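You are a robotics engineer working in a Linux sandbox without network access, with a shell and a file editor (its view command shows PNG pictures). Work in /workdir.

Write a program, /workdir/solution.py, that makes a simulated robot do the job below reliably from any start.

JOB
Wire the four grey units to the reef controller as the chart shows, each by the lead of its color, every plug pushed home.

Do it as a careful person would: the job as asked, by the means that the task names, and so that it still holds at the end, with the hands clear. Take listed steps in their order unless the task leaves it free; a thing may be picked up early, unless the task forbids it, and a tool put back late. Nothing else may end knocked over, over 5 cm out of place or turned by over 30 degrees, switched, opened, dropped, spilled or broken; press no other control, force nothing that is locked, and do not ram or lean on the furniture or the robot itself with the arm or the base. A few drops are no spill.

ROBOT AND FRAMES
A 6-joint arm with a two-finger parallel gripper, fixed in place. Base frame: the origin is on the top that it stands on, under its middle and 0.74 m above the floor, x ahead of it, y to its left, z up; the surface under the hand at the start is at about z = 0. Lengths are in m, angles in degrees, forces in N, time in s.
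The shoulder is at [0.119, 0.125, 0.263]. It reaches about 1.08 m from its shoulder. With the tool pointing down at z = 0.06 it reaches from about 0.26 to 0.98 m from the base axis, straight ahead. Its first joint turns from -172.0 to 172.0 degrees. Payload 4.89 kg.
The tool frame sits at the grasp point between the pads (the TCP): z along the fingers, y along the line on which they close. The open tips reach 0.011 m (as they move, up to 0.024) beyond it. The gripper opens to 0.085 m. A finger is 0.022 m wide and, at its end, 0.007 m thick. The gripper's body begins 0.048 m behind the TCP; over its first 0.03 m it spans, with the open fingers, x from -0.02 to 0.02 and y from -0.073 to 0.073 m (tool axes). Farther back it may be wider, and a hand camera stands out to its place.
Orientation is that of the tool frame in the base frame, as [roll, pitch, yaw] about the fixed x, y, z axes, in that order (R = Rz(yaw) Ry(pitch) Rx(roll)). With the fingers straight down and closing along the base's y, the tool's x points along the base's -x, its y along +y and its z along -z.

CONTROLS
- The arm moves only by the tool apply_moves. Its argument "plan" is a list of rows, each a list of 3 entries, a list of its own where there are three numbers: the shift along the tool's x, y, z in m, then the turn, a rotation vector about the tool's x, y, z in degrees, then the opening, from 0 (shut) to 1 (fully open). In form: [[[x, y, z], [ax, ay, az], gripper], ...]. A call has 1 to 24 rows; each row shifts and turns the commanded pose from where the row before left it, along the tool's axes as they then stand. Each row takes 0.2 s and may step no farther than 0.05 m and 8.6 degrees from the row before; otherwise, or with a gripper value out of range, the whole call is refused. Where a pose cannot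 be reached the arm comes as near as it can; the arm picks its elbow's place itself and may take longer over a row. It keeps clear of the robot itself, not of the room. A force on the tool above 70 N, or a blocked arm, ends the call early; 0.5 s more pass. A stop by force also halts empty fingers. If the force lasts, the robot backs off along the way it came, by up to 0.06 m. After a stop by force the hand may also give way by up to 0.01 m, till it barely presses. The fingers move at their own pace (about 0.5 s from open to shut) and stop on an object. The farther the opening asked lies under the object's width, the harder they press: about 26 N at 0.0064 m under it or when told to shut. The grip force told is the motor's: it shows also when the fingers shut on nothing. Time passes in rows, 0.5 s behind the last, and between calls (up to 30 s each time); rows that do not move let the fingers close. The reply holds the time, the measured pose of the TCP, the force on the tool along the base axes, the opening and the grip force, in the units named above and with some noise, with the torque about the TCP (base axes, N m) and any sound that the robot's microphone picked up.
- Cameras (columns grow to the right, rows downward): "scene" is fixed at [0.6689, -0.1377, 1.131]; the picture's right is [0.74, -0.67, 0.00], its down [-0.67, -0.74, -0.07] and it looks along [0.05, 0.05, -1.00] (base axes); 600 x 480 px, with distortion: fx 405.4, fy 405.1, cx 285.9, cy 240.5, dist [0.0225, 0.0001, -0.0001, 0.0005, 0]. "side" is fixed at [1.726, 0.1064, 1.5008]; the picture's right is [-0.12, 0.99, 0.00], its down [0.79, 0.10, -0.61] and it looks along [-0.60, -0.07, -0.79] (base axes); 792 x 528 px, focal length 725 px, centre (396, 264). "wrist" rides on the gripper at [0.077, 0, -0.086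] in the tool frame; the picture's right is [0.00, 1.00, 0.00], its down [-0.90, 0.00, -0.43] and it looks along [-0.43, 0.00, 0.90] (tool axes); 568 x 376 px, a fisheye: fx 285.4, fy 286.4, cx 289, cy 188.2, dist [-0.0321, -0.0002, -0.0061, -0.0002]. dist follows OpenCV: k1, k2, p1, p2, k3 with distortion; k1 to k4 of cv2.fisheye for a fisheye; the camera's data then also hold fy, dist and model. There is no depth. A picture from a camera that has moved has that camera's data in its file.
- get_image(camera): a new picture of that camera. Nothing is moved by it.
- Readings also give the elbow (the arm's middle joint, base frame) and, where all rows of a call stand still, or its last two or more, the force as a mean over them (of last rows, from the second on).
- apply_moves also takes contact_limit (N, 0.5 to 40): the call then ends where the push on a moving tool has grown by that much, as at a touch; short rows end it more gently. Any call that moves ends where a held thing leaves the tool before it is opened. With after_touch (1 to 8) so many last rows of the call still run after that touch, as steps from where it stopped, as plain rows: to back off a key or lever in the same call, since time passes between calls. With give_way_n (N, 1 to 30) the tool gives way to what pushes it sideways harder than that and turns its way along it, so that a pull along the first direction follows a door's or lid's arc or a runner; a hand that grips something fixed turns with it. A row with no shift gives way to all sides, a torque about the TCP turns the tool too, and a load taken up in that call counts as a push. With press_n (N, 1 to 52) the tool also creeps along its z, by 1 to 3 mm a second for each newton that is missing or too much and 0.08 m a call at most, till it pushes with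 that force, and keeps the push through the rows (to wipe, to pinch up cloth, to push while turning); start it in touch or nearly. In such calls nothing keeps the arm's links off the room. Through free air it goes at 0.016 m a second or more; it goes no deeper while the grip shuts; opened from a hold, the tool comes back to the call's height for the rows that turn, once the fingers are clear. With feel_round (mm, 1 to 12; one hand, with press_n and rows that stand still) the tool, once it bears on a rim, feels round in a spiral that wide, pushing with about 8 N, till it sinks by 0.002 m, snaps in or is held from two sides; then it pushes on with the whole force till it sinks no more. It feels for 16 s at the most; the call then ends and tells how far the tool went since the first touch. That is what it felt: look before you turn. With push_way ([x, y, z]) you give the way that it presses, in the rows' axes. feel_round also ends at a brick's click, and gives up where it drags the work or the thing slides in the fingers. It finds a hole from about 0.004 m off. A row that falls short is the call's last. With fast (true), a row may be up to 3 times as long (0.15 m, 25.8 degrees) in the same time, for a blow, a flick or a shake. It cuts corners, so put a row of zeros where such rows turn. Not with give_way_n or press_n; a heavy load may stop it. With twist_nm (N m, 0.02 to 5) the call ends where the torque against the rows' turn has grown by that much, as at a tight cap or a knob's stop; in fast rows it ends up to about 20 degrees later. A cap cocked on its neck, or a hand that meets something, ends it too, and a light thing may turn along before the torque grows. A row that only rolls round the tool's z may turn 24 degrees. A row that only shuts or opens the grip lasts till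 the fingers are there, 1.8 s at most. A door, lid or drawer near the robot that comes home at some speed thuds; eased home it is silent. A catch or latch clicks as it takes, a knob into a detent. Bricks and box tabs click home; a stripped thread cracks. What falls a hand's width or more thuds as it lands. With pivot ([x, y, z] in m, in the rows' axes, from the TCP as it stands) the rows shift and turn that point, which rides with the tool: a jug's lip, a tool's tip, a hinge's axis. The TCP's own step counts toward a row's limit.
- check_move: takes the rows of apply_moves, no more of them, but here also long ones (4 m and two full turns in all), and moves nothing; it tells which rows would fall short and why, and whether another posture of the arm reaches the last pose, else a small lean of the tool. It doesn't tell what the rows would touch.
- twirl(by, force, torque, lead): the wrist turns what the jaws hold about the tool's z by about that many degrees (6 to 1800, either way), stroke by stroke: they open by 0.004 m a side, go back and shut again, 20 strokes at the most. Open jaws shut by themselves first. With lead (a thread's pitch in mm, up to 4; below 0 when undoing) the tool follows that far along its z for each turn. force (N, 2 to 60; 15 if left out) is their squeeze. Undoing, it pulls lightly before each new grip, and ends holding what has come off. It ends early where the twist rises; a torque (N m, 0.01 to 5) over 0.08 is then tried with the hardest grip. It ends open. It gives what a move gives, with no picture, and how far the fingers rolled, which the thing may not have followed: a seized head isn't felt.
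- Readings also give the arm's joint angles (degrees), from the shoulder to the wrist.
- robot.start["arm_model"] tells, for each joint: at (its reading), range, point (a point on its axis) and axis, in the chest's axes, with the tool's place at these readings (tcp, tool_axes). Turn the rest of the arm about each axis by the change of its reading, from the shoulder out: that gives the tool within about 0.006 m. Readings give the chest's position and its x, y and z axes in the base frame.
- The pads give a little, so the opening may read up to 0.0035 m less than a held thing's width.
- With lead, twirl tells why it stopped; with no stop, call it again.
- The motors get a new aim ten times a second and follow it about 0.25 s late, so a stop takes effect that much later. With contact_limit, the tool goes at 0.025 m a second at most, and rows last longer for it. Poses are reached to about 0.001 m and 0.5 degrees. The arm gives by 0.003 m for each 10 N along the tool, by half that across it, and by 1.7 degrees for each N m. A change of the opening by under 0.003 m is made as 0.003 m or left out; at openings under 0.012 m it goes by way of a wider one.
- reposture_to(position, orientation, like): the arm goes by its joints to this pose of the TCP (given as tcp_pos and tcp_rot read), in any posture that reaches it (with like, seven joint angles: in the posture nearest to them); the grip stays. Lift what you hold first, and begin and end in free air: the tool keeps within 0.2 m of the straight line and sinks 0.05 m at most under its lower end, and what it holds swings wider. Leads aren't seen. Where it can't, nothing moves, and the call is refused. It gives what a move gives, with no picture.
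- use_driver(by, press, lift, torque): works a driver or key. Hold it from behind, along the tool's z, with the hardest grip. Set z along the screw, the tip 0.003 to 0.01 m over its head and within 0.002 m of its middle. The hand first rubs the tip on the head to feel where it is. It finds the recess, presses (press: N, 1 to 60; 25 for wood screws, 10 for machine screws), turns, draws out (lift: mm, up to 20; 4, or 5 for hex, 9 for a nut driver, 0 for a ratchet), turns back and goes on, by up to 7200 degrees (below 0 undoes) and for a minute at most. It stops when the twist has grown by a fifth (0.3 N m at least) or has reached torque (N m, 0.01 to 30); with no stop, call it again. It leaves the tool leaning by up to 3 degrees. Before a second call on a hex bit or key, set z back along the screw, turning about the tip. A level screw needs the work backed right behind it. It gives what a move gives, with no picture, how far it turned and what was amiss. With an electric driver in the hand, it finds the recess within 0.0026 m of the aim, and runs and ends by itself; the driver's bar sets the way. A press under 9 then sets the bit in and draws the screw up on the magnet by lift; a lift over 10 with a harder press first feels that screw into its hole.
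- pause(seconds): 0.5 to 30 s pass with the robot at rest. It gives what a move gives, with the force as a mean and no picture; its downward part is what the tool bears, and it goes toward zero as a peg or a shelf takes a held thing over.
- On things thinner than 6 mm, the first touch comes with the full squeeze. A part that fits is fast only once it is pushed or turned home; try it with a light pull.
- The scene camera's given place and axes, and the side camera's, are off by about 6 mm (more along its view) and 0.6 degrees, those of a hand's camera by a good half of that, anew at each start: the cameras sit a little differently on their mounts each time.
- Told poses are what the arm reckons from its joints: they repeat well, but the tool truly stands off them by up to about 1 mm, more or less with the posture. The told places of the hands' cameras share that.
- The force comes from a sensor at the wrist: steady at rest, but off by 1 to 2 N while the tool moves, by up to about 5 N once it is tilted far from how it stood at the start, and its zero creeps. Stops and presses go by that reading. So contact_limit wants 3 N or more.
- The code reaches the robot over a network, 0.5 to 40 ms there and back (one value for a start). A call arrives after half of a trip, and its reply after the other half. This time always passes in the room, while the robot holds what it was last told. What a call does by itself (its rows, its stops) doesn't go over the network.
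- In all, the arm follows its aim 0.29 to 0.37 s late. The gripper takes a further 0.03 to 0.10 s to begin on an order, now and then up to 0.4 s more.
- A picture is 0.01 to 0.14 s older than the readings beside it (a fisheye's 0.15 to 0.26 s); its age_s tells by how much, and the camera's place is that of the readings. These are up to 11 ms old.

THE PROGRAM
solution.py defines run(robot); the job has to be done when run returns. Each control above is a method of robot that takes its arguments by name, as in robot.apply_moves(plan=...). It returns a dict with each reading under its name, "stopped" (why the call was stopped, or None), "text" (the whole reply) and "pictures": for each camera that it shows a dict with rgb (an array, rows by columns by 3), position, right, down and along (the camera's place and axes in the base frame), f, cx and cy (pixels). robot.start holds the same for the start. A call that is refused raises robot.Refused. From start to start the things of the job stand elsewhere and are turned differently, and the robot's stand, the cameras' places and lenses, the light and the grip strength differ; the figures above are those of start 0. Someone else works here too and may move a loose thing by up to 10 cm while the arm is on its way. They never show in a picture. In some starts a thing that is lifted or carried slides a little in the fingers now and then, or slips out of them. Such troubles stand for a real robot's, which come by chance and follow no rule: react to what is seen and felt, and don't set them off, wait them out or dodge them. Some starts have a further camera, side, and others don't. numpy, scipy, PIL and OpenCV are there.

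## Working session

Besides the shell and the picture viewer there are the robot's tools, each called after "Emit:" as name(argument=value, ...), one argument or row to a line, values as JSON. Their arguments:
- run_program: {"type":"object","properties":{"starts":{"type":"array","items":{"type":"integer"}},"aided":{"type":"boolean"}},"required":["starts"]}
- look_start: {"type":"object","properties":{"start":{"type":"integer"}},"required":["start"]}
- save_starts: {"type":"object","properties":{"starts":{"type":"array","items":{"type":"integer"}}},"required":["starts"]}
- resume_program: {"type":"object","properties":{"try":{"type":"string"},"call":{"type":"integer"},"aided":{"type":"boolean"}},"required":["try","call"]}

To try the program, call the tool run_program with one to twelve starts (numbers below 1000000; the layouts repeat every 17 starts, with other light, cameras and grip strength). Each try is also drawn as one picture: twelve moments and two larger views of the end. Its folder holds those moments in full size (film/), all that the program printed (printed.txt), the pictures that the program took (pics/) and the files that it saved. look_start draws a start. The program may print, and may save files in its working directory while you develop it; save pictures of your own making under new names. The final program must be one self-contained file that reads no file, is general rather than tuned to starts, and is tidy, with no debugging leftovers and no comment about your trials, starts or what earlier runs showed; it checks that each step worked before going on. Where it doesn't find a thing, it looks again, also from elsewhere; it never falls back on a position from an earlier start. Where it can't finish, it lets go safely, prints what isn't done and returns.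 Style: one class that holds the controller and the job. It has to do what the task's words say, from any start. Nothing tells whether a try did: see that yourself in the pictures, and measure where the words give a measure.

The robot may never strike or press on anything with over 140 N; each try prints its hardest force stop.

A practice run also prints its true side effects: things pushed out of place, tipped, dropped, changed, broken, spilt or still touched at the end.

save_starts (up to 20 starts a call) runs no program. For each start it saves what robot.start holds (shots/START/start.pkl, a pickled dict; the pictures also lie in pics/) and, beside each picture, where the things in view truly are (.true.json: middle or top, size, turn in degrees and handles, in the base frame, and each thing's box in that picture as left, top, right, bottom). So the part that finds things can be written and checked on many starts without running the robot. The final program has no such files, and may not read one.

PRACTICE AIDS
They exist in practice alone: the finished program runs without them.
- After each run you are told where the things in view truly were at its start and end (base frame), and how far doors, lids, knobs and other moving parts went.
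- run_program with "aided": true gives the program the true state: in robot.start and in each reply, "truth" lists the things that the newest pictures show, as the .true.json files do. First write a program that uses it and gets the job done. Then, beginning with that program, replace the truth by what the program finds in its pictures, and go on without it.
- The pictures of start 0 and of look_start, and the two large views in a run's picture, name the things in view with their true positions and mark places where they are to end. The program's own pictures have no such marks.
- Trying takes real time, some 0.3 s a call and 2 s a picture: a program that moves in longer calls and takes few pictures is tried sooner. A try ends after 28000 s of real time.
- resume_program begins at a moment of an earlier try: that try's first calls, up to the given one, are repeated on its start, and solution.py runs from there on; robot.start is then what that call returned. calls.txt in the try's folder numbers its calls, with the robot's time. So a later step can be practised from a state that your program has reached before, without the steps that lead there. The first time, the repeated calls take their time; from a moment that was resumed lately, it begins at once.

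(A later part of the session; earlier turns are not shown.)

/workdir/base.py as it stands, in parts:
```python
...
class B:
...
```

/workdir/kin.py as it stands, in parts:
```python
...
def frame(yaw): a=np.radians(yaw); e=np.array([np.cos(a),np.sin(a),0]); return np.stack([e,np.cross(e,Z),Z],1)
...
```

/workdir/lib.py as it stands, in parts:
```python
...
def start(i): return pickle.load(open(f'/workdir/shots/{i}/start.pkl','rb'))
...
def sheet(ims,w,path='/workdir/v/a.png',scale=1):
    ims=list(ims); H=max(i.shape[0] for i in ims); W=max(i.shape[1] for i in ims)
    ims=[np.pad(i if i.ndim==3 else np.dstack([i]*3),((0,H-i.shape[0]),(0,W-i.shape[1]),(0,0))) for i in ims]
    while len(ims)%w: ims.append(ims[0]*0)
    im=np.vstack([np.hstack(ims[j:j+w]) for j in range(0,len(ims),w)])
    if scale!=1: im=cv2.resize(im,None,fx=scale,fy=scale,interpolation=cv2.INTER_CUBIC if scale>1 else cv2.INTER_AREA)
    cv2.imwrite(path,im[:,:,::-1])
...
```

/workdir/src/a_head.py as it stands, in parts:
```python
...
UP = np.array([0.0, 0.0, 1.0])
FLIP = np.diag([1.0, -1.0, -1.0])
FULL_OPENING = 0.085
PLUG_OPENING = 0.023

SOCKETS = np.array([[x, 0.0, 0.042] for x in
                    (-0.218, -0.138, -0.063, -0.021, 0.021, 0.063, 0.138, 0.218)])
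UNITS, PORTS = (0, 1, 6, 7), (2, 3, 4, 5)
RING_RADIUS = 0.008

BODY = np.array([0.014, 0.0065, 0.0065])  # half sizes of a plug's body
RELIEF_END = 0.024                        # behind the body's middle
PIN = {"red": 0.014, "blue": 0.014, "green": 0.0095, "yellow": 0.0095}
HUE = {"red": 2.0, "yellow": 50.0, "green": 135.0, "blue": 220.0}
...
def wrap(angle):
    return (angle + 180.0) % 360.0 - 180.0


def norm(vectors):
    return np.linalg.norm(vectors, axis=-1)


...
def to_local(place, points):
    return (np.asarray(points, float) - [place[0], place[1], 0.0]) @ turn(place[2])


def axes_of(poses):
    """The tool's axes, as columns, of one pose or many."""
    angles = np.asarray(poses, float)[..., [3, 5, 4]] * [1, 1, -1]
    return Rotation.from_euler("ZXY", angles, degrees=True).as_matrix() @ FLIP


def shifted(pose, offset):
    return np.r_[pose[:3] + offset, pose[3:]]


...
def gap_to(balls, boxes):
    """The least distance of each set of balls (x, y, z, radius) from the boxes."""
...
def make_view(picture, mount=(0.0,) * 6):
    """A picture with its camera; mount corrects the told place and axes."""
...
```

View /workdir/v/a.png

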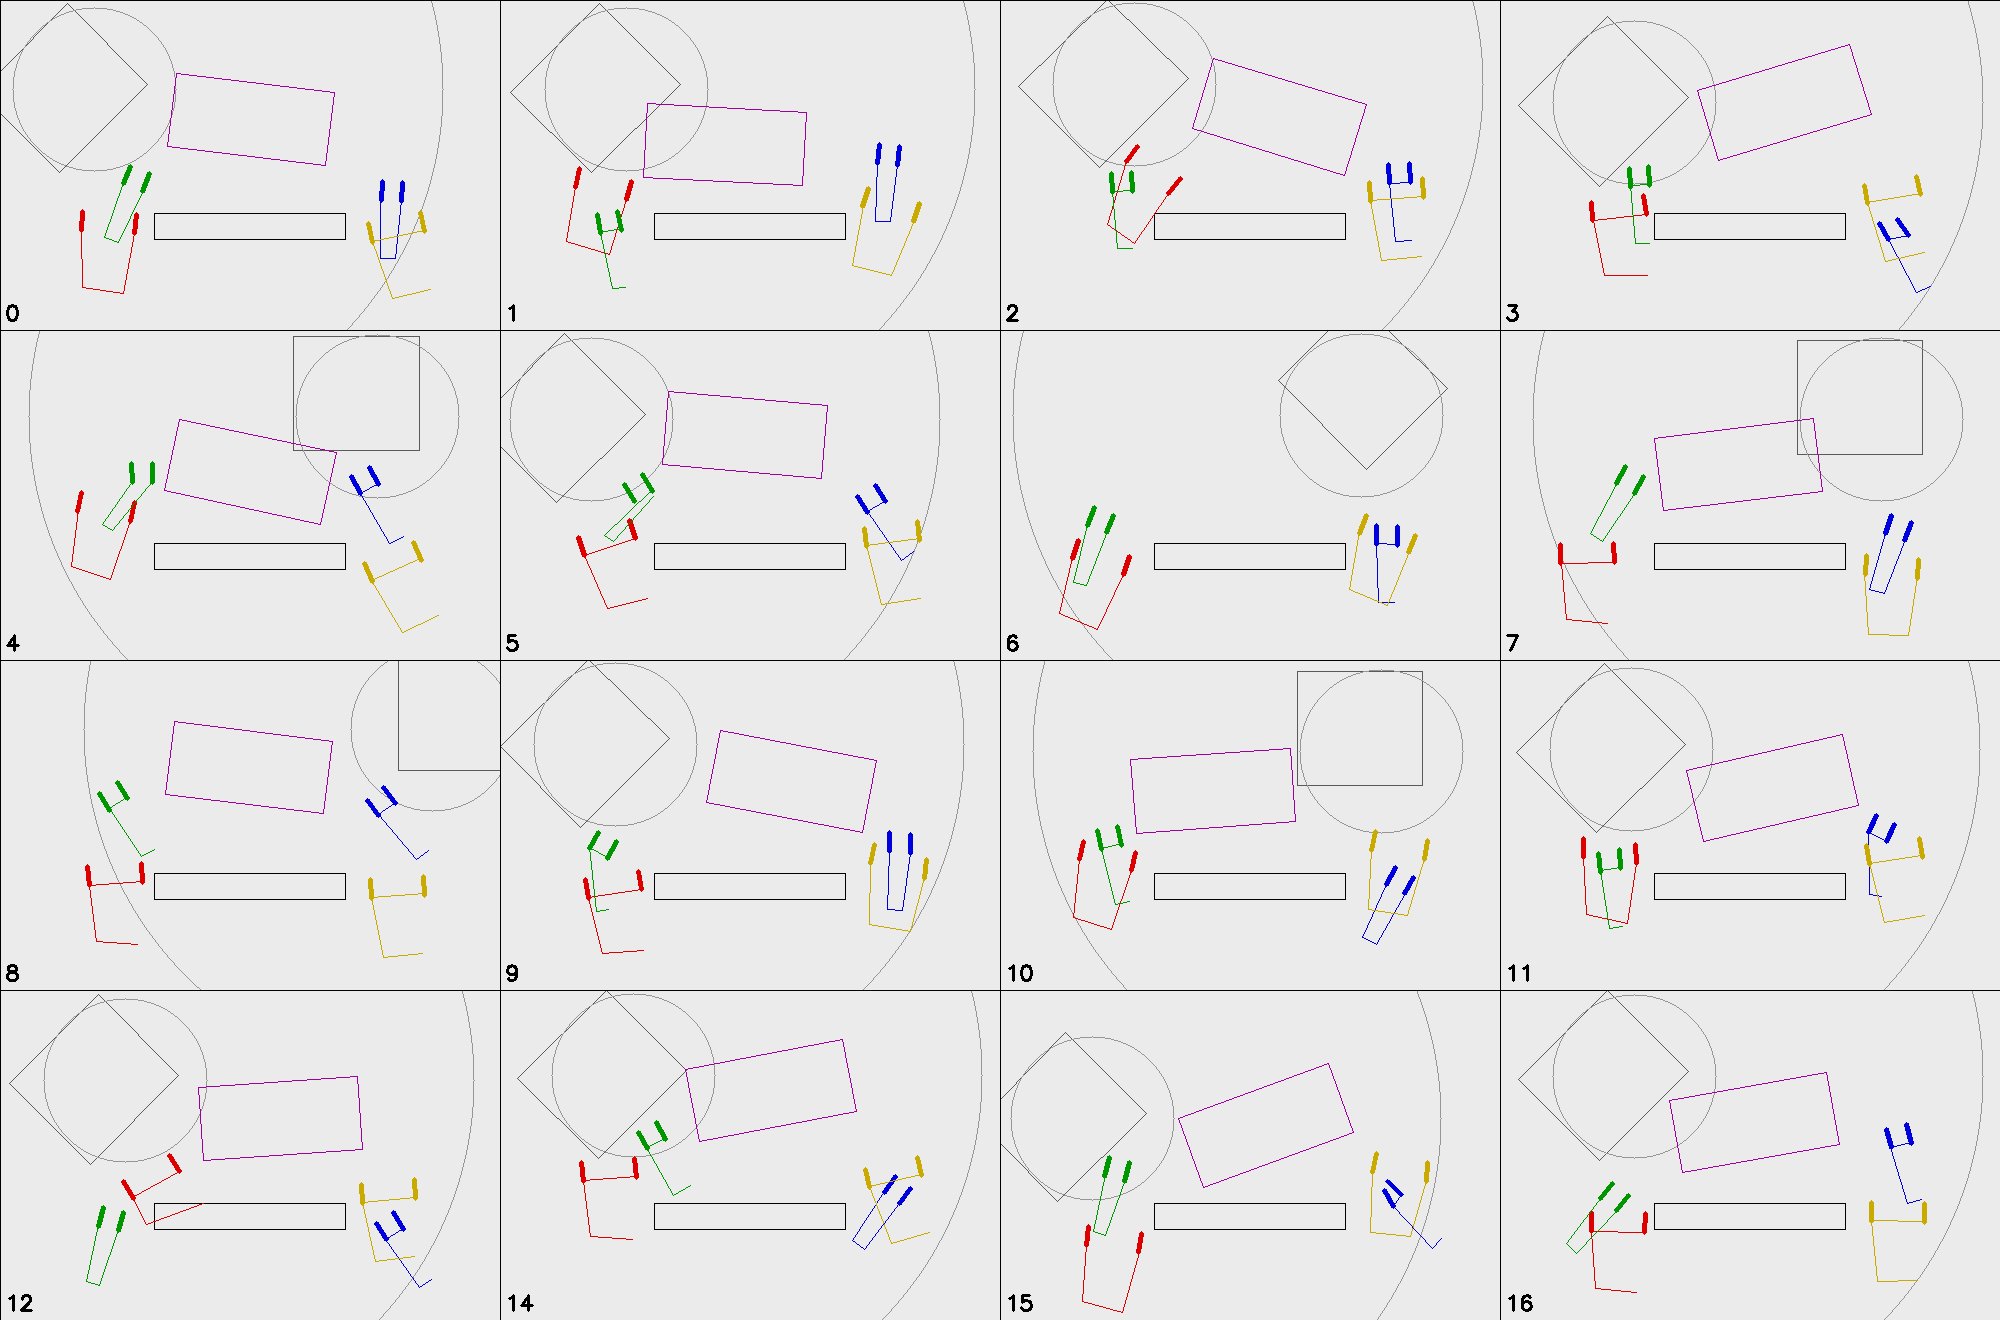

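```bash
cd /workdir && grep -v '^go' runs/007_start1/printed.txt | head -14; python -c "
import sys; sys.path.insert(0,'src')
from a_head import *
import lib,pickle,os
R=pickle.load(open('rows.pkl','rb'))
for i in lib.IDS+[17,18,21,23,25]:
    s=lib.start(i); m=s['arm_model']
    print(i,to_local(R[i%17],s['tcp_pos']).round(2),s['tcp_pos'],s['tcp_rot'],s['joint angles'][0],m['point'][0],s['chest position'],list(s['pictures']))
"; ls runs/005_start1 runs/005_start1/pics | head -20
```

```text
    (0.1, 0) g [-0.061  0.039  0.101] y0 t92 | g [0.043 0.099 0.008] y-64 t90
    (0.1, 0) g [-0.064  0.035  0.043] y0 t92 | g [0.039 0.096 0.007] y-46 t90
    (0.2, 0) g [-0.063  0.04   0.102] y0 t92 | g [0.133 0.087 0.007] y-164 t88
    (0.2, 0) g [-0.062  0.033  0.042] y0 t92 | g [0.123 0.085 0.007] y-52 t90
    (0.2, 1) g [-0.063  0.04   0.072] y0 t93 | g [0.146 0.071 0.007] y-49 t90
    (0.2, 1) g [-0.063  0.034  0.042] y0 t92 | g [0.146 0.07  0.007] y-51 t90
    (0.2, 2) g [-0.062  0.039  0.102] y0 t93 | g [0.113 0.095 0.008] y100 t90
    (0.2, 2) g [-0.062  0.035  0.043] y0 t92 | g [0.112 0.099 0.007] y99 t90
    (-0.1, 0) g [-0.062  0.039  0.101] y0 t96 | g [-0.141  0.073  0.009] y74 t90
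    (-0.1, 0) g [-0.062  0.035  0.042] y0 t96 | g [-0.144  0.076  0.007] y74 t90
    (-0.2, 0) g [-0.063  0.04   0.1  ] y0 t96 | g [-0.229  0.097  0.009] y85 t90
    (-0.2, 0) g [-0.063  0.034  0.042] y0 t96 | g [-0.209  0.102  0.007] y79 t90
0 [-0.12 -0.01  0.31] [0.5539, -0.0867, 0.3077] [180.0, 0.0, 180.0] -25.5 [0.06, 0.0, 0.0] [0.0, 0.0001, 0.2631] ['scene', 'wrist', 'side']
1 [0.22 0.21 0.37] [0.5801, 0.2559, 0.3749] [180.0, 0.1, 180.0] 12.8 [0.06, 0.0, 0.0] [-0.0, -0.0, 0.2632] ['scene', 'wrist', 'side']
2 [0.16 0.26 0.3 ] [0.4903, 0.2245, 0.2978] [-180.0, 0.1, -179.9] 11.5 [0.06, 0.0, 0.0] [-0.0001, -0.0, 0.263] ['scene', 'wrist', 'side']
3 [0.02 0.08 0.29] [0.4859, 0.0348, 0.2894] [-180.0, 0.0, 179.9] -13.7 [0.06, 0.0, 0.0] [-0.0, -0.0001, 0.2632] ['scene', 'wrist', 'side']
4 [-0.03  0.23  0.37] [0.2361, -0.3613, 0.3668] [-180.0, 0.0, -180.0] -83.5 [0.06, 0.0, 0.0] [-0.0, 0.0001, 0.2632] ['scene', 'wrist', 'side']
5 [0.09 0.11 0.35] [0.621, 0.1537, 0.3534] [-179.9, 0.0, -179.9] 2.0 [0.06, 0.0, 0.0] [-0.0001, -0.0001, 0.263] ['scene', 'wrist', 'side']
6 [ 0.17 -0.08  0.3 ] [0.4922, 0.262, 0.3015] [179.9, 0.0, 180.0] 15.8 [0.06, 0.0, 0.0] [-0.0001, -0.0, 0.263] ['scene', 'wrist', 'side']
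7 [-0.02 -0.02  0.31] [0.4784, -0.3656, 0.3062] [-180.0, 0.0, -180.0] -55.1 [0.06, 0.0, 0.0] [-0.0001, -0.0001, 0.2632] ['scene', 'wrist', 'side']
8 [0.02 0.49 0.36] [0.5232, -0.039, 0.355] [-180.0, 0.0, -180.0] -21.5 [0.06, 0.0, 0.0] [-0.0021, 0.0003, 0.2631] ['scene', 'wrist', 'side']
9 [0.14 0.21 0.32] [0.5469, 0.2094, 0.3158] [-180.0, 0.0, -180.0] 8.6 [0.06, 0.0, 0.0] [0.0001, -0.0001, 0.2629] ['scene', 'wrist', 'side']
10 [-0.02  0.02  0.32] [0.4335, -0.3607, 0.3156] [180.0, 0.0, 180.0] -59.0 [0.06, 0.0, 0.0] [0.0001, -0.0, 0.263] ['scene', 'wrist', 'side']
11 [0.08 0.07 0.33] [0.5702, 0.0474, 0.3258] [-179.9, 0.0, 180.0] -9.8 [0.06, 0.0, 0.0] [0.0001, -0.0001, 0.263] ['scene', 'wrist', 'side']
12 [0.01 0.06 0.35] [0.5397, 0.0034, 0.348] [180.0, 0.0, -180.0] -15.9 [0.06, 0.0, 0.0] [-0.0001, 0.0, 0.263] ['scene', 'wrist', 'side']
14 [0.15 0.07 0.35] [0.6196, 0.0814, 0.3534] [180.0, 0.1, 180.0] -5.4 [0.06, 0.0, 0.0] [-0.0, -0.0001, 0.2629] ['scene', 'wrist', 'side']
15 [0.   0.07 0.34] [0.5138, 0.1312, 0.3438] [180.0, 0.0, 180.0] -0.3 [0.06, 0.0, 0.0] [0.0001, -0.0002, 0.263] ['scene', 'wrist', 'side']
16 [0.27 0.35 0.28] [0.5023, 0.3719, 0.2755] [-180.0, 0.0, 180.0] 26.7 [0.06, 0.0, 0.0] [-0.0, 0.0, 0.263] ['scene', 'wrist', 'side']
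17 [0.1  0.11 0.35] [0.6209, 0.154, 0.3529] [-180.0, 0.0, -180.0] 2.0 [0.06, 0.0, 0.0] [-0.0, -0.0, 0.263] ['scene', 'wrist', 'side']
18 [-0.16 -0.1   0.36] [0.5276, -0.2293, 0.3556] [-179.9, 0.0, -180.0] -41.0 [0.06, 0.0, 0.0] [-0.0001, 0.0001, 0.2631] ['scene', 'wrist', 'side']
21 [-0.16  0.2   0.34] [0.2691, -0.4955, 0.345] [180.0, 0.0, -179.9] -81.5 [0.06, 0.0, 0.0] [0.0002, -0.0001, 0.263] ['scene', 'wrist', 'side']
23 [ 0.04 -0.04  0.33] [0.5508, 0.1353, 0.3345] [-179.9, -0.1, 179.9] 0.2 [0.06, 0.0, 0.0] [-0.0002, 0.0001, 0.2631] ['scene', 'wrist', 'side']
25 [-0.05  0.32  0.35] [0.5907, 0.1257, 0.3513] [-180.0, -0.1, -180.0] -1.0 [0.06, 0.0, 0.0] [-0.002, 0.0003, 0.2631] ['scene', 'wrist', 'side']
runs/005_start1:
calls.txt
film
film.png
pics
pics1.pkl
printed.txt
solution.py

runs/005_start1/pics:
000_scene.json
000_scene.png
000_side.json
000_side.png
000_wrist.json
000_wrist.png
003_wrist.json
003_wrist.png
004_side.json
004_side.png
```

```bash
cd /workdir && cat > src/b_arm.py <<'E'


# ----------------------------------------------------------------- the arm

def measure_arm(start):
    """The lengths of the arm, and the place and axes of its camera in the tool frame."""
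    model, camera = start["arm_model"], make_view(start["pictures"]["wrist"])
    points, axes = np.array(model["point"]), np.array(model["axis"])
    flat = points - np.outer(points @ axes[1], axes[1])
    tool = axes_of(pose_of(start))
    return SimpleNamespace(
        origin=points[0] + start["chest position"],
        upper=norm(flat[3] - flat[1]), fore=norm(flat[4] - flat[3]),
        offset=(points[5] - points[0]) @ axes[1], link=(points[5] - points[6]) @ axes[5],
        hand=(model["tcp"] - points[5]) @ axes[6], roll_limit=model["range"][6][1] - 3,
        eye=(camera.origin - start["tcp_pos"]) @ tool, eye_axes=tool.T @ camera.axes)


def posture(arm, poses):
    """For each pose: whether it is reached, the first joint, and balls that enclose the links."""
    poses = np.atleast_2d(poses)
    tcp, axes = poses[:, :3], axes_of(poses)
    fingers = axes[:, :, 2]
    wrist = tcp - arm.hand * fingers
    out = wrist - arm.origin
    radius = np.maximum(norm(out[:, :2]), arm.offset)
    swing = np.arctan2(out[:, 1], out[:, 0]) - np.arcsin(arm.offset / radius)
    ahead = np.c_[np.cos(swing), np.sin(swing), 0 * swing]
    left = np.cross(UP, ahead)
    link = np.cross(fingers, left)
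    link /= norm(link)[:, None]
    knuckle = wrist - arm.link * link
    far, high = ((knuckle - arm.origin) * ahead).sum(1), knuckle[:, 2] - arm.origin[2]
    fold = (far ** 2 + high ** 2 - arm.upper ** 2 - arm.fore ** 2) / (2 * arm.upper * arm.fore)
    bend = np.arccos(np.clip(fold, -1, 1))
    lean = np.arctan2(far, high) - np.arctan2(arm.fore * np.sin(bend), arm.upper + arm.fore * fold)
    elbow = arm.origin + arm.upper * (np.sin(lean)[:, None] * ahead + np.cos(lean)[:, None] * UP)
    roll = np.degrees(np.arccos(np.clip(-(link * axes[:, :, 0]).sum(1), -1, 1)))
    reached = ((radius > arm.offset + 0.03) & (np.abs(np.degrees(bend) - 88) < 74)
               & (roll < arm.roll_limit) & (np.abs((fingers * left).sum(1)) < 0.9))

    def rod(first, second, thickness, count):
        centres = np.linspace(first, second, count, axis=1)
        return np.dstack([centres, np.full(centres.shape[:2], thickness)])

    rim = [arm.origin + 0.18 * left + 0.04 * (np.cos(a) * ahead + np.sin(a) * UP)
           for a in np.arange(8) * np.pi / 4]
    inner = np.hstack([rod(arm.origin + 0.05 * left, arm.origin + 0.145 * left, 0.061, 3),
                       rod(arm.origin + 0.138 * left, elbow + 0.138 * left, 0.055, 12)]
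                      + [rod(rim[k], rim[k + 4], 0.024, 2) for k in range(4)])
    outer = np.hstack([rod(elbow, elbow + 0.15 * left, 0.064, 4),
                       rod(elbow + 0.007 * left, knuckle - 0.127 * left, 0.043, 13),
                       rod(knuckle - 0.145 * left, knuckle, 0.044, 5),
                       rod(knuckle - 0.02 * link, wrist, 0.044, 4),
                       rod(wrist - 0.02 * fingers, tcp - 0.09 * fingers, 0.043, 7)])
    hand = np.dstack([tcp[:, None] + HAND[:, :3] @ axes.transpose(0, 2, 1),
                      np.broadcast_to(HAND[:, 3], (len(tcp), len(HAND)))])
    return SimpleNamespace(reached=reached, swing=np.degrees(swing),
                           inner=inner, outer=outer, hand=hand)


def sweep(arm, first, second):
    """Close-set poses from one pose to another, round the arm's first axis."""
    ends = np.array([first, second], float)
    facing = posture(arm, ends).swing + 180
    ends[:, 3] = facing + wrap(ends[:, 3] - facing)
    count = int(max(norm(ends[1, :3] - ends[0, :3]) / 0.01, np.abs(ends[1, 3:] - ends[0, 3:]).max() / 4))
    flat = ends[:, :2] - arm.origin[:2]
    ends[:, :2] = np.c_[norm(flat), np.arctan2(flat[:, 1], flat[:, 0])]
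    path = np.linspace(*ends, count + 2)
    path[:, :2] = arm.origin[:2] + path[:, :1] * np.c_[np.cos(path[:, 1]), np.sin(path[:, 1])]
    return path


def line(first, second):
    """Close-set poses on the straight line from one pose to another."""
    second = np.r_[second[:3], first[3] + wrap(second[3] - first[3]), second[4:]]
    return np.linspace(first, second, int(norm(second[:3] - first[:3]) / 0.01) + 3)


def within_reach(arm, pose):
    """The pose, leaning outward and then drawn in as far as it takes to reach it."""
    out = pose[:2] - arm.origin[:2]
    side = np.arctan2(out[1], out[0]) - np.radians(pose[3])
    share = np.linspace(0, 1, 10)[:, None]
    poses = np.tile(pose, (20, 1)).astype(float)
    poses[:, 4:] = 45 * np.array([np.cos(side), np.sin(side)])
    poses[:10, 4:] = share * poses[:10, 4:] + (1 - share) * pose[4:]
    poses[10:, :2] -= 0.25 * share * out
    spare = poses + np.r_[0.02 * out, 0.0, 0.0, 0.0, 0.0]
    return poses[(posture(arm, poses).reached & posture(arm, spare).reached).argmax()]


def rows_along(poses, opening):
    """Rows of a plan that lead from each pose to the next."""
    axes = Rotation.from_matrix(axes_of(poses))
    back = axes[:-1].inv()
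    return [[shift.tolist(), spin.tolist(), opening / FULL_OPENING] for shift, spin in
            zip(back.apply(np.diff(poses[:, :3], axis=0)), (back * axes[1:]).as_rotvec(degrees=True))]


def plans_along(path, opening, pace, ramp):
    """Plans that follow a path; each gathers and loses speed over ramp rows."""
    axes = Rotation.from_matrix(axes_of(path))
    effort = np.maximum(norm(np.diff(path[:, :3], axis=0)) / pace,
                        np.degrees((axes[:-1].inv() * axes[1:]).magnitude()) / 8.0)
    along = np.r_[0.0, np.cumsum(effort + 1e-9)]
    calls = int(np.ceil(along[-1] / (23 - ramp)))
    steps = np.convolve(np.ones(int(np.ceil(along[-1] / calls))), np.ones(ramp))
    shares = np.r_[0.0, np.cumsum(steps) / steps.sum(), 1.0, 1.0]
    return [rows_along(np.stack([np.interp((call + shares) * along[-1] / calls, along, column)
                                 for column in path.T], 1), opening) for call in range(calls)]
E
python - <<'E'
import re
s=open('/workdir/src/a_head.py').read()
s=s.replace('''def shifted(pose, offset):''','''def pose_of(reply):
    """The measured pose of the hand."""
    axes = Rotation.from_euler("xyz", reply["tcp_rot"], degrees=True).as_matrix()
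    heading, roll, dip = Rotation.from_matrix(axes @ FLIP).as_euler("ZXY", degrees=True)
    return np.r_[reply["tcp_pos"], heading, -dip, roll]


def shifted(pose, offset):''')
s=s.replace('''PLUG_OPENING = 0.023
''','''PLUG_OPENING = 0.023
TIP = 0.0242                              # the fingertips beyond the TCP, round a plug
FINGER = 0.011                            # half the width of a finger
HAND = np.array([[0.08, 0, -0.098, 0.028], [-0.045, 0, -0.1, 0.03]]   # balls in the tool frame
                + [[0, side * y, z, radius] for side in (-1, 1) for y, z, radius in
                   ((0.011, 0.014, 0.01), (0.02, -0.008, 0.012),
                    (0.028, -0.027, 0.017), (0.043, -0.06, 0.021))])
STAND = [(np.array([0, -0.055, 0.05]), np.eye(3), np.array([0.15, 0.17, 0.05])),
         (np.array([0.06, 0, 0.17]), np.eye(3), np.array([0.07, 0.07, 0.17]))]
''')
open('/workdir/src/a_head.py','w').write(s)
E
cat > build.py <<'E'
import sys,glob
parts=sorted(glob.glob('/workdir/src/[a-d]_*.py'))
src=''.join(open(p).read() for p in parts)
open('/workdir/sol.py','w').write(src)
for extra in sys.argv[1:]: src+='\n\n'+open(f'/workdir/src/{extra}.py').read()
open('/workdir/solution.py','w').write(src)
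E
python build.py; python -c "
from sol import *
import lib
s=lib.start(0); arm=measure_arm(s); print(arm, pose_of(s)); p=posture(arm,pose_of(s)); print(p.reached,p.swing)
for h in (0,90,135,180):
    q=within_reach(arm,np.array([0.85,0.2,0.55,h+30,0,0.])); print(q, axes_of(q)[:,2])
"
```

```text
namespace(origin=array([0.06  , 0.0001, 0.2631]), upper=np.float64(0.4250128925629446), fore=np.float64(0.3919974106804768), offset=np.float64(0.13400792000000003), link=np.float64(0.10002486999999995), hand=np.float64(0.24204005), roll_limit=172.0, eye=array([ 0.0758, -0.0003, -0.0856]), eye_axes=array([[ 0.0006, -0.9024, -0.4309],
       [ 1.    ,  0.0007,  0.0001],
       [ 0.0002, -0.4309,  0.9024]])) [  0.5539  -0.0867   0.3077 180.      -0.       0.    ]
[ True] [-25.4671]
[ 0.85    0.2     0.55   30.     19.2444 -5.4456] [ 0.3302  0.0872 -0.9399]
[  0.85     0.2      0.55   120.      -5.4456 -19.2444] [ 0.3316  0.0819 -0.9399]
[  0.85     0.2      0.55   165.     -17.4585  -9.7572] [ 0.3316  0.0785 -0.9401]
[  0.85     0.2      0.55   210.     -19.2444   5.4456] [ 0.3302  0.0872 -0.9399]
```

```bash
cd /workdir && cat > src/x1.py <<'E'
import pickle,time
def run(robot):
    arm=measure_arm(robot.start); p0=pose_of(robot.start); rng=np.random.default_rng(0); out=[]
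    for k in range(500):
        while True:
            az=rng.uniform(-110,80); r=rng.uniform(0.18,0.4) if k%5 else rng.uniform(0.7,1.05)
            q=np.array([0.06+r*np.cos(np.radians(az)),r*np.sin(np.radians(az)),rng.choice([0.025,0.025,0.1,0.25,0.5]),az+180+rng.uniform(-90,90),rng.uniform(0,40) if k%5 else rng.uniform(-20,20),0 if k%5 else rng.uniform(-20,20)])
            if posture(arm,q).reached[0]: break
        via=q.copy(); via[:2]=[0.06+0.5*np.cos(np.radians(az)),0.5*np.sin(np.radians(az))]; via[2]=max(0.3,q[2])
        a=sweep(arm,p0,via); b=sweep(arm,via,q)
        poses=np.vstack([a[np.linspace(0,len(a)-1,4).astype(int)],b[-1:]])
        try: o=robot.check_move(plan=rows_along(poses,PLUG_OPENING))
        except robot.Refused as e: print('refused',e); continue
        if k<12: print(k,q.round(3),o)
        out.append((q,o['text']))
    pickle.dump(out,open('chk.pkl','wb'))
E
python build.py x1
```

```text
(no output)
```

Emit:
run_program(
  starts=[0],
  aided=true,
)

```text
start 0: the program ran to its end; ended at 11 s after 500 calls; force stops 0; side effects: none; picture: runs/008_start0/film.png
truly, at the start (base frame, m): red control lead middle [0.419, -0.316, 0.003]; red plug middle [0.283, -0.267, 0.007], turned 41.0 degrees; red plug middle [0.388, -0.174, 0.007], turned 41.0 degrees; blue control lead middle [0.875, 0.282, 0.003]; blue plug middle [0.783, 0.347, 0.007], turned 41.0 degrees; blue plug middle [0.823, 0.383, 0.007], turned 41.0 degrees; green control lead middle [0.348, -0.186, 0.003]; green plug middle [0.28, -0.098, 0.007], turned 24.0 degrees; green plug middle [0.33, -0.076, 0.007], turned 24.0 degrees; yellow control lead middle [0.984, 0.238, 0.003]; yellow plug middle [0.842, 0.247, 0.007], turned 57.0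 degrees; yellow plug middle [0.918, 0.365, 0.007], turned 57.0 degrees; wiring chart middle [0.407, 0.236, 0.133], turned 38.0 degrees
truly, at the end (base frame, m): red control lead middle [0.419, -0.316, 0.003]; red plug middle [0.283, -0.267, 0.007], turned 41.0 degrees; red plug middle [0.388, -0.174, 0.007], turned 41.0 degrees; blue control lead middle [0.875, 0.282, 0.003]; blue plug middle [0.783, 0.347, 0.007], turned 41.0 degrees; blue plug middle [0.823, 0.383, 0.007], turned 41.0 degrees; green control lead middle [0.348, -0.186, 0.003]; green plug middle [0.28, -0.098, 0.007], turned 24.0 degrees; green plug middle [0.33, -0.076, 0.007], turned 24.0 degrees; yellow control lead middle [0.984, 0.238, 0.003]; yellow plug middle [0.842, 0.247, 0.007], turned 57.0 degrees; yellow plug middle [0.918, 0.365, 0.007], turned 57.0 degrees; wiring chart middle [0.407, 0.236, 0.133], turned 38.0 degrees
t: row 4 (row 4: the arm would meet the robot's body; short by 0.009 m and 0.0 degrees; no clear posture reaches the last pose from here; it does with the tool turned by [-13.0, -8.0, 2.0] degrees about the base axes)", 'would fall short': "row 4 (row 4: the arm would meet the robot's body; short by 0.009 m and 0.0 degrees; no clear posture reaches the last pose from here; it does with the tool turned by [-13.0, -8.0, 2.0] degrees about the base axes)", 'truth': [{'name': 'red control lead', 'centre': [0.419, -0.316, 0.003], 'corners': [[0.299, -0.285, 0.007], [0.408, -0.39, 0.002], [0.495, -0.325, 0.002], [0.404, -0.193, 0.007]], 'top_z': 0.007}, {'name': 'red plug', 'centre': [0.283, -0.267, 0.007], 'size': [0.013, 0.013, 0.052], 'yaw': 41.0, 'tilt': 90, 'foot_top_z': [0.0, 0.013]}, {'name': 'red plug', 'centre': [0.388, -0.174, 0.007], 'size': [0.013, 0.013, 0.052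], 'yaw': 41.0, 'tilt': 90, 'foot_top_z': [0.0, 0.013]}, {'name': 'blue control lead', 'centre': [0.875, 0.282, 0.003], 'corners': [[0.798, 0.329, 0.007], [0.907, 0.219, 0.002], [0.936, 0.247, 0.002], [0.839, 0.365, 0.007]], 'top_z': 0.007}, {'name': 'blue plug', 'centre': [0.783, 0.347, 0.007], 'size': [0.013, 0.013, 0.052], 'yaw': 41.0, 'tilt': 90, 'foot_top_z': [0.0, 0.013]}, {'name': 'blue plug', 'centre': [0.823, 0.383, 0.007], 'size': [0.013, 0.013, 0.052], 'yaw': 41.0, 'tilt': 90, 'foot_top_z': [0.0, 0.013]}, {'name': 'green control lead', 'centre': [0.348, -0.186, 0.003], 'corners': [[0.289, -0.118, 0.007], [0.355, -0.255, 0.002], [0.39, -0.24, 0.002], [0.338, -0.096, 0.007]], 'top_z': 0.007}, {'name': 'green plug', 'centre': [0.28, -0.098, 0.007], 'size': [0.013, 0.013, 0.048], 'yaw': 24.0, 'tilt': 90, 'foot_top_z': [0.0, 0.013]}, {'name': 'green plug', 'centre': [0.33, -0.076, 0.007], 'size': [0.013, 0.013, 0.048], 'yaw': 24.0, 'tilt': 90, 'foot_top_z': [0.0, 0.013]}, {'name': 'yellow control lead', 'centre': [0.984, 0.238, 0.003], 'corners': [[0.936, 0.353, 0.007], [0.86, 0.235, 0.007], [1.004, 0.165, 0.002], [1.058, 0.255, 0.002]], 'top_z': 0.007}, {'name': 'yellow plug', 'centre': [0.842, 0.247, 0.007], 'size': [0.013, 0.013, 0.048], 'yaw': 57.0, 'tilt': 90, 'foot_top_z': [0.0, 0.013]}, {'name': 'yellow plug', 'centre': [0.918, 0.365, 0.007], 'size': [0.013, 0.013, 0.048], 'yaw': 57.0, 'tilt': 90, 'foot_top_z': [0.0, 0.013]}, {'name': 'wiring chart', 'centre': [0.407, 0.236, 0.133], 'size': [0.42, 0.193, 0.265], 'yaw': 38.0, 'tilt': 0, 'foot_top_z': [0.0, 0.265]}], 'pictures': {}}
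```

```bash
cd /workdir; head -3 runs/008_start0/printed.txt | cut -c1-300; cat > t10.py <<'E'
from sol import *
import lib,pickle,re,collections
arm=measure_arm(lib.start(0)); D=pickle.load(open('runs/008_start0/chk.pkl','rb'))
Q=np.array([d[0] for d in D]); T=[d[1] for d in D]
print(collections.Counter(re.sub(r'short by.*','',t)[:90] for t in T))
P=posture(arm,Q); bad=np.array(['short by' in t for t in T])
mv=np.hstack([P.outer,P.hand]); g0=gap_to(mv,STAND[:1]); g1=gap_to(mv,STAND[1:])
d=lambda A,B:(norm(A[:,:,None,:3]-B[:,None,:,:3])-A[:,:,None,3]-B[:,None,:,3]).min((1,2))
g2=d(np.hstack([P.outer[:,17:],P.hand]),P.inner)
W=Q[:,:3]-0.242*axes_of(Q)[:,:,2]-arm.origin; rw=norm(W[:,:2])
g=np.minimum(g0,g1)
for i in np.argsort(-g):
    if bad[i] and g[i]>0.0 or (not bad[i] and g[i]<0.012): print(bad[i],Q[i].round(2),'plate %.3f ped %.3f arm %.3f rw %.3f'%(g0[i],g1[i],g2[i],rw[i]),re.findall(r'row (\d): the (.{12}).*?short by ([\d.]+)',T[i]))
E
python t10.py | head -90
```

```text
0 [8.40000e-01 1.52000e-01 2.50000e-02 1.03998e+02 1.25310e+01 1.65100e+01] {'stopped': None, 'text': 'every row is in reach', 'every row is in reach': '', 'truth': [{'name': 'red control lead', 'centre': [0.419, -0.316, 0.003], 'corners': [[0.299, -0.285, 0.007], [0.408, -0.39, 0.002], [0.495, -0.3
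1 [3.99000e-01 3.10000e-02 2.50000e-02 1.93113e+02 3.74030e+01 0.00000e+00] {'stopped': None, 'text': 'every row is in reach', 'every row is in reach': '', 'truth': [{'name': 'red control lead', 'centre': [0.419, -0.316, 0.003], 'corners': [[0.299, -0.285, 0.007], [0.408, -0.39, 0.002], [0.495, -0.3
2 [  0.146  -0.36    0.5   110.838  11.988   0.   ] {'stopped': None, 'text': 'every row is in reach', 'every row is in reach': '', 'truth': [{'name': 'red control lead', 'centre': [0.419, -0.316, 0.003], 'corners': [[0.299, -0.285, 0.007], [0.408, -0.39, 0.002], [0.495, -0.325, 0.002], [0.404, -0.1
Counter({'every row is in reach': 414, "would fall short: row 4 (row 4: the arm would meet the robot's body; ": 58, "would fall short: row 3, 4 (row 3: the arm would meet the robot's body; ": 28})
True [ 0.03 -0.33  0.5  45.3  33.63  0.  ] plate 0.389 ped 0.276 arm 0.235 rw 0.440 [('3', 'arm would me', '0.043')]
True [  0.01  -0.38   0.5  143.05  13.73   0.  ] plate 0.401 ped 0.273 arm 0.274 rw 0.410 [('4', 'arm would me', '0.022')]
True [ 0.04 -0.32  0.5  47.24 20.85  0.  ] plate 0.386 ped 0.270 arm 0.244 rw 0.391 [('4', 'arm would me', '0.148')]
True [-0.02 -0.32  0.5  24.93 23.06  0.  ] plate 0.385 ped 0.266 arm 0.249 rw 0.394 [('3', 'arm would me', '0.097')]
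True [ -0.03  -0.71   0.5   88.98 -10.8   -5.91] plate 0.485 ped 0.260 arm 0.273 rw 0.675 [('3', 'arm would me', '0.061')]
True [ -0.03  -0.86   0.02  70.28   3.45 -15.09] plate 0.285 ped 0.256 arm 0.274 rw 0.868 [('3', 'arm would me', '0.037')]
True [ -0.19  -0.81   0.02 119.81   4.57  -7.03] plate 0.262 ped 0.252 arm 0.273 rw 0.887 [('3', 'arm would me', '0.078')]
True [  0.04  -0.3    0.5  121.99  18.83   0.  ] plate 0.382 ped 0.251 arm 0.273 rw 0.363 [('4', 'arm would me', '0.04')]
True [  0.14   0.3    0.5  188.99   0.19   0.  ] plate 0.412 ped 0.251 arm 0.266 rw 0.307 [('4', 'arm would me', '0.086')]
True [ -0.2   -0.87   0.1   17.8   19.02 -15.7 ] plate 0.251 ped 0.250 arm 0.273 rw 0.902 [('3', 'arm would me', '0.149')]
True [ -0.11  -0.73   0.02 110.13  19.27  10.26] plate 0.342 ped 0.250 arm 0.275 rw 0.795 [('4', 'arm would me', '0.303')]
True [ -0.16  -0.71   0.02  46.33 -19.52  17.2 ] plate 0.293 ped 0.246 arm 0.284 rw 0.703 [('4', 'arm would me', '0.266')]
True [ 0.12 -0.29  0.5  32.51 15.08  0.  ] plate 0.380 ped 0.244 arm 0.241 rw 0.323 [('4', 'arm would me', '0.085')]
True [-0.   -0.29  0.5  28.1  17.53  0.  ] plate 0.380 ped 0.243 arm 0.240 rw 0.346 [('3', 'arm would me', '0.065')]
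True [  0.14   0.27   0.5  168.33   2.64   0.  ] plate 0.402 ped 0.228 arm 0.250 rw 0.282 [('4', 'arm would me', '0.108')]
True [  0.23   0.24   0.5  305.51  37.9    0.  ] plate 0.401 ped 0.224 arm 0.269 rw 0.369 [('4', 'arm would me', '0.026')]
True [ 0.03 -0.39  0.25 56.47 32.07  0.  ] plate 0.198 ped 0.250 arm 0.247 rw 0.509 [('3', 'arm would me', '0.03')]
True [ 0.06 -0.22  0.5  74.79  9.79  0.  ] plate 0.376 ped 0.194 arm 0.207 rw 0.258 [('4', 'arm would me', '0.175')]
True [-0.02 -0.39  0.25 -7.7   8.61  0.  ] plate 0.194 ped 0.182 arm 0.193 rw 0.401 [('3', 'arm would me', '0.064')]
True [ 0.01 -0.36  0.25 54.53 17.21  0.  ] plate 0.177 ped 0.209 arm 0.215 rw 0.430 [('4', 'arm would me', '0.14')]
True [  0.1    0.19   0.5  296.94  36.13   0.  ] plate 0.384 ped 0.176 arm 0.215 rw 0.323 [('4', 'arm would me', '0.068')]
True [-0.04 -0.33  0.25 75.33 37.16  0.  ] plate 0.159 ped 0.234 arm 0.237 rw 0.493 [('3', 'arm would me', '0.094')]
True [ 0.12 -0.33  0.25 37.61 24.19  0.  ] plate 0.158 ped 0.194 arm 0.191 rw 0.394 [('4', 'arm would me', '0.038')]
True [  0.14   0.3    0.25 237.89   3.74   0.  ] plate 0.210 ped 0.135 arm 0.135 rw 0.321 [('4', 'arm would me', '0.044')]
True [ 0.1  -0.4   0.1  23.   34.06  0.  ] plate 0.132 ped 0.173 arm 0.190 rw 0.458 [('4', 'arm would me', '0.126')]
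True [-0.   -0.27  0.25 21.52 12.13  0.  ] plate 0.132 ped 0.143 arm 0.118 rw 0.313 [('3', 'arm would me', '0.065')]
True [ 0.1  -0.26  0.25 53.53 24.57  0.  ] plate 0.130 ped 0.141 arm 0.126 rw 0.343 [('4', 'arm would me', '0.083')]
True [ -0.02  -0.29   0.25 138.31   3.12   0.  ] plate 0.138 ped 0.128 arm 0.143 rw 0.310 [('3', 'arm would me', '0.05')]
True [ 0.05 -0.25  0.25 33.15 21.81  0.  ] plate 0.127 ped 0.132 arm 0.098 rw 0.309 [('4', 'arm would me', '0.241')]
True [ 0.05 -0.25  0.25 25.42 18.97  0.  ] plate 0.127 ped 0.127 arm 0.089 rw 0.293 [('4', 'arm would me', '0.228')]
True [ 0.02 -0.25  0.25 18.18 18.01  0.  ] plate 0.127 ped 0.125 arm 0.094 rw 0.296 [('3', 'arm would me', '0.051')]
True [ -0.    -0.25   0.25 136.97  18.81   0.  ] plate 0.127 ped 0.125 arm 0.136 rw 0.303 [('4', 'arm would me', '0.154')]
True [  0.2    0.25   0.25 315.47  24.05   0.  ] plate 0.179 ped 0.125 arm 0.142 rw 0.325 [('4', 'arm would me', '0.029')]
True [ 0.03 -0.36  0.1  39.05 35.06  0.  ] plate 0.110 ped 0.183 arm 0.203 rw 0.469 [('3', 'arm would me', '0.054')]
True [  0.21   0.18   0.25 280.19  30.29   0.  ] plate 0.148 ped 0.102 arm 0.137 rw 0.330 [('4', 'arm would me', '0.014')]
True [-0.03 -0.39  0.02 30.38  1.63  0.  ] plate 0.097 ped 0.118 arm 0.134 rw 0.403 [('3', 'arm would me', '0.048')]
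True [ 0.03 -0.38  0.02 72.65 19.78  0.  ] plate 0.095 ped 0.173 arm 0.184 rw 0.462 [('4', 'arm would me', '0.125')]
True [  0.01  -0.33   0.1  109.52   9.36   0.  ] plate 0.084 ped 0.094 arm 0.114 rw 0.367 [('4', 'arm would me', '0.131')]
True [ 0.09 -0.35  0.1  13.4   7.19  0.  ] plate 0.082 ped 0.089 arm 0.105 rw 0.357 [('4', 'arm would me', '0.098')]
True [ 0.1  -0.35  0.02 33.17 13.6   0.  ] plate 0.077 ped 0.113 arm 0.119 rw 0.384 [('4', 'arm would me', '0.058')]
True [  0.15   0.19   0.25 308.15  16.23   0.  ] plate 0.142 ped 0.072 arm 0.084 rw 0.249 [('4', 'arm would me', '0.119')]
True [ -0.05  -0.33   0.1  154.32  33.81   0.  ] plate 0.072 ped 0.116 arm 0.123 rw 0.388 [('4', 'arm would me', '0.022')]
True [ 0.06 -0.31  0.02 78.39 38.08  0.  ] plate 0.068 ped 0.185 arm 0.192 rw 0.461 [('4', 'arm would me', '0.108')]
True [ 0.02 -0.35  0.02 16.94 14.64  0.  ] plate 0.067 ped 0.098 arm 0.115 rw 0.380 [('3', 'arm would me', '0.024')]
True [ 0.09 -0.35  0.02 41.76 12.02  0.  ] plate 0.066 ped 0.112 arm 0.118 rw 0.384 [('4', 'arm would me', '0.057')]
True [ 0.02 -0.39  0.02 83.27  1.22  0.  ] plate 0.066 ped 0.123 arm 0.132 rw 0.400 [('4', 'arm would me', '0.1')]
True [ 0.   -0.22  0.25 79.56  5.01  0.  ] plate 0.126 ped 0.052 arm 0.074 rw 0.247 [('3', 'arm would me', '0.047')]
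True [  0.14   0.18   0.25 226.11  11.75   0.  ] plate 0.136 ped 0.041 arm 0.050 rw 0.241 [('4', 'arm would me', '0.118')]
True [  0.04  -0.32   0.02 124.86  14.89   0.  ] plate 0.041 ped 0.109 arm 0.110 rw 0.375 [('4', 'arm would me', '0.029')]
True [-0.01 -0.33  0.02 -7.2  28.77  0.  ] plate 0.041 ped 0.092 arm 0.110 rw 0.370 [('3', 'arm would me', '0.118')]
True [ -0.06  -0.33   0.02 -18.15  24.67   0.  ] plate 0.038 ped 0.090 arm 0.107 rw 0.369 [('3', 'arm would me', '0.164')]
True [-0.05 -0.32  0.02 47.12 10.51  0.  ] plate 0.036 ped 0.096 arm 0.117 rw 0.382 [('3', 'arm would me', '0.098')]
True [ 0.07 -0.27  0.1  70.55 28.34  0.  ] plate 0.029 ped 0.122 arm 0.136 rw 0.383 [('4', 'arm would me', '0.053')]
True [  0.03  -0.3    0.1  139.81   0.9    0.  ] plate 0.040 ped 0.028 arm 0.052 rw 0.300 [('4', 'arm would me', '0.21')]
True [ 0.06 -0.33  0.02 84.39  7.72  0.  ] plate 0.025 ped 0.096 arm 0.101 rw 0.365 [('4', 'arm would me', '0.095')]
True [ 0.03 -0.3   0.02 16.56  3.24  0.  ] plate 0.017 ped 0.039 arm 0.048 rw 0.310 [('4', 'arm would me', '0.247')]
True [  0.24  -0.01   0.02 214.99  25.84   0.  ] plate 0.055 ped 0.016 arm 0.012 rw 0.273 [('4', 'arm would me', '0.007')]
False [  0.14  -0.26   0.02 107.38  14.43   0.  ] plate 0.012 ped 0.081 arm 0.072 rw 0.332 []
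False [  0.22  -0.09   0.02 181.02  25.89   0.  ] plate 0.036 ped 0.009 arm 0.024 rw 0.282 []
True [  0.31   0.     0.02 211.22   7.98   0.  ] plate 0.077 ped 0.008 arm 0.012 rw 0.275 [('4', 'arm would me', '0.009')]
False [  0.24   0.06   0.1  247.14  22.66   0.  ] plate 0.058 ped 0.008 arm 0.021 rw 0.263 []
True [  0.26  -0.15   0.02 169.65   7.26   0.  ] plate 0.026 ped 0.008 arm 0.017 rw 0.279 [('4', 'arm would me', '0.004')]
False [ 0.14 -0.25  0.02 77.89 37.64  0.  ] plate 0.006 ped 0.148 arm 0.146 rw 0.399 []
False [  0.08  -0.26   0.02 120.52  13.22   0.  ] plate 0.005 ped 0.057 arm 0.051 rw 0.313 []
False [  0.04  -0.25   0.02 102.27  34.49   0.  ] plate 0.005 ped 0.127 arm 0.128 rw 0.385 []
True [  0.15   0.18   0.02 171.18  29.82   0.  ] plate 0.005 ped 0.015 arm 0.010 rw 0.261 [('4', 'arm would me', '0.027')]
True [ 0.12 -0.26  0.1  15.71  5.54  0.  ] plate 0.005 ped 0.005 arm 0.026 rw 0.268 [('4', 'arm would me', '0.014')]
True [  0.04  -0.27   0.02 145.45  29.53   0.  ] plate 0.004 ped 0.097 arm 0.084 rw 0.346 [('4', 'arm would me', '0.007')]
True [ 0.28 -0.14  0.02 82.43  5.93  0.  ] plate 0.063 ped 0.004 arm 0.010 rw 0.273 [('4', 'arm would me', '0.011')]
False [  0.16   0.19   0.02 245.31  16.     0.  ] plate 0.021 ped 0.003 arm 0.019 rw 0.278 []
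False [  0.15  -0.28   0.02 111.1    3.56   0.  ] plate -0.000 ped 0.061 arm 0.049 rw 0.311 []
False [  0.11   0.19   0.1  226.73  17.58   0.  ] plate 0.050 ped -0.004 arm 0.029 rw 0.262 []
False [ 0.16 -0.22  0.02 93.12 37.63  0.  ] plate -0.015 ped 0.118 arm 0.131 rw 0.380 []
```

```bash
cd /workdir && cat >> t10.py <<'E'
print('----')
ok=g>0.02
row3=np.array(['row 3' in t for t in T])
sel=ok&~row3
el=P.outer[:,0,:3]
im=np.full((600,1200,3),255,np.uint8)
lean=np.degrees(np.arctan2(((el-arm.origin)[:,:2]*np.c_[np.cos(np.radians(P.swing)),np.sin(np.radians(P.swing))]).sum(1),el[:,2]-0.263))
for i in np.flatnonzero(sel):
    cv2.circle(im,(int(700+P.swing[i]*4),int(380-lean[i]*4)),4,(255,0,0) if bad[i] else (0,150,0),-1)
for a in range(-150,90,30): cv2.putText(im,str(a),(700+a*4,590),0,0.5,0); im[:,700+a*4]=200
for a in range(-30,91,30): cv2.putText(im,str(a),(5,380-a*4),0,0.5,0); im[380-a*4]=200
s=lib.start(1)['pictures']['side']['rgb']; s2=lib.start(7)['pictures']['side']['rgb']
lib.sheet([im,np.hstack([s[:,100:700],s2[:,100:700]])],1)
E
python t10.py | sed -n '/----/,$p'
```

```text
----
```

View /workdir/v/a.png

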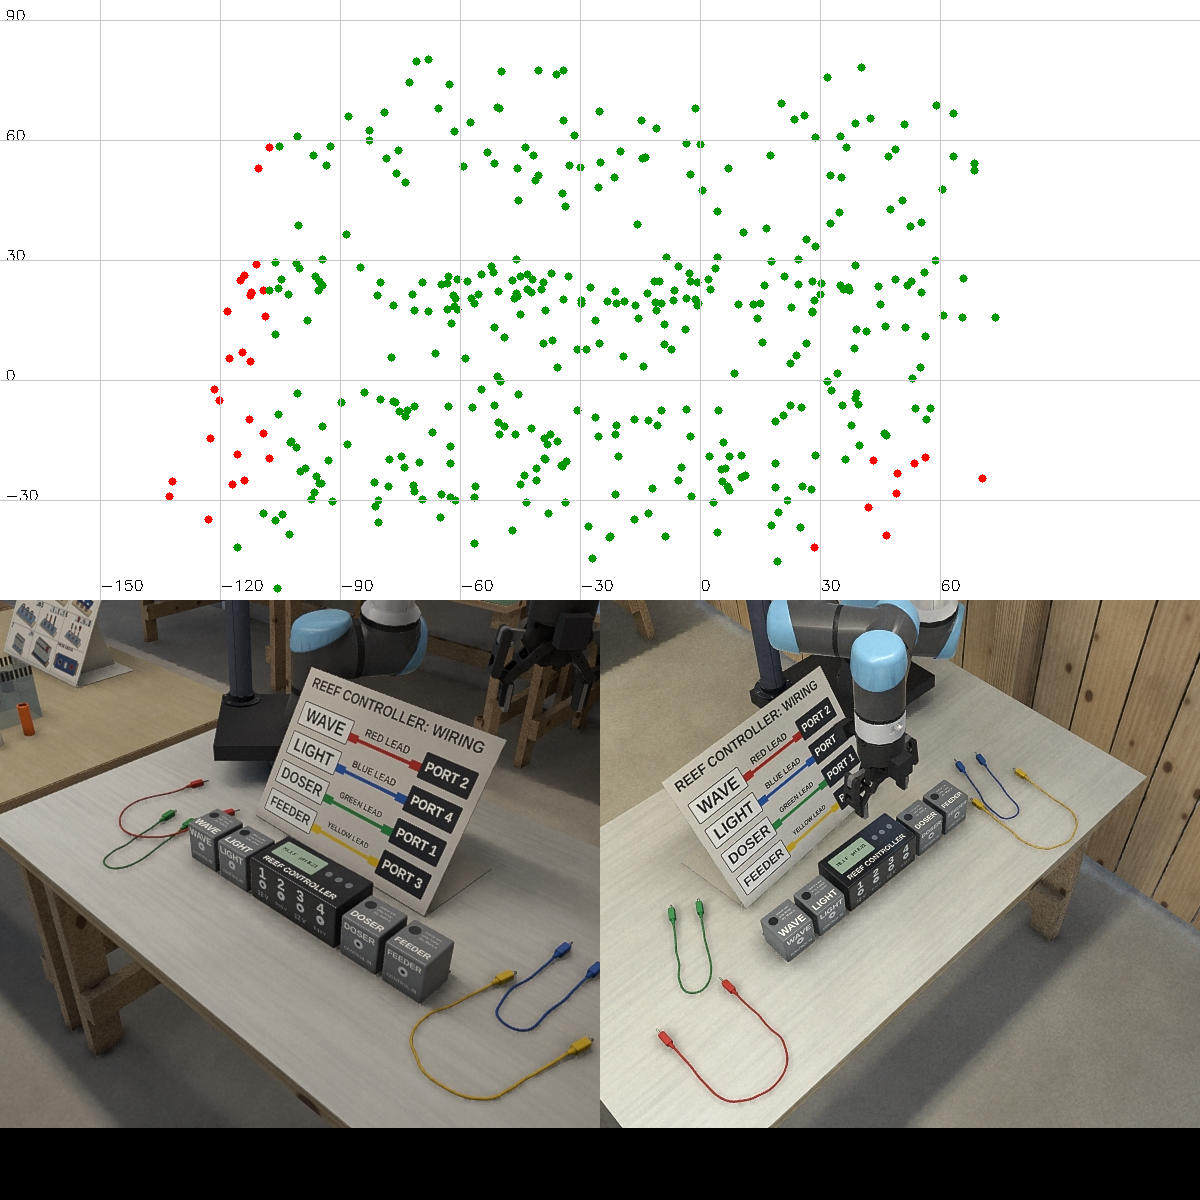

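```bash
cd /workdir && cat >> t10.py <<'E'
print('====')
A=np.hstack([P.inner,P.outer,P.hand]); sel=ok&~row3&(rw<0.6); best=[]
for x in np.arange(-0.16,0.0,0.005):
  for y in np.arange(-0.24,-0.08,0.005):
    dd=(norm(A[sel][...,:2]-[x,y])-A[sel][...,3]).min(1)
    best.append((dd[~bad[sel]].min()-dd[bad[sel]].max(),x,y,dd[~bad[sel]].min(),dd[bad[sel]].max()))
print(np.array(sorted(best)[-4:]))
E
python t10.py | sed -n '/====/,$p'
```

```text
====
[[-0.0315 -0.07   -0.16    0.0111  0.0426]
 [-0.0311 -0.075  -0.16    0.0122  0.0433]
 [-0.0311 -0.07   -0.165   0.0161  0.0472]
 [-0.03   -0.075  -0.165   0.017   0.047 ]]
```

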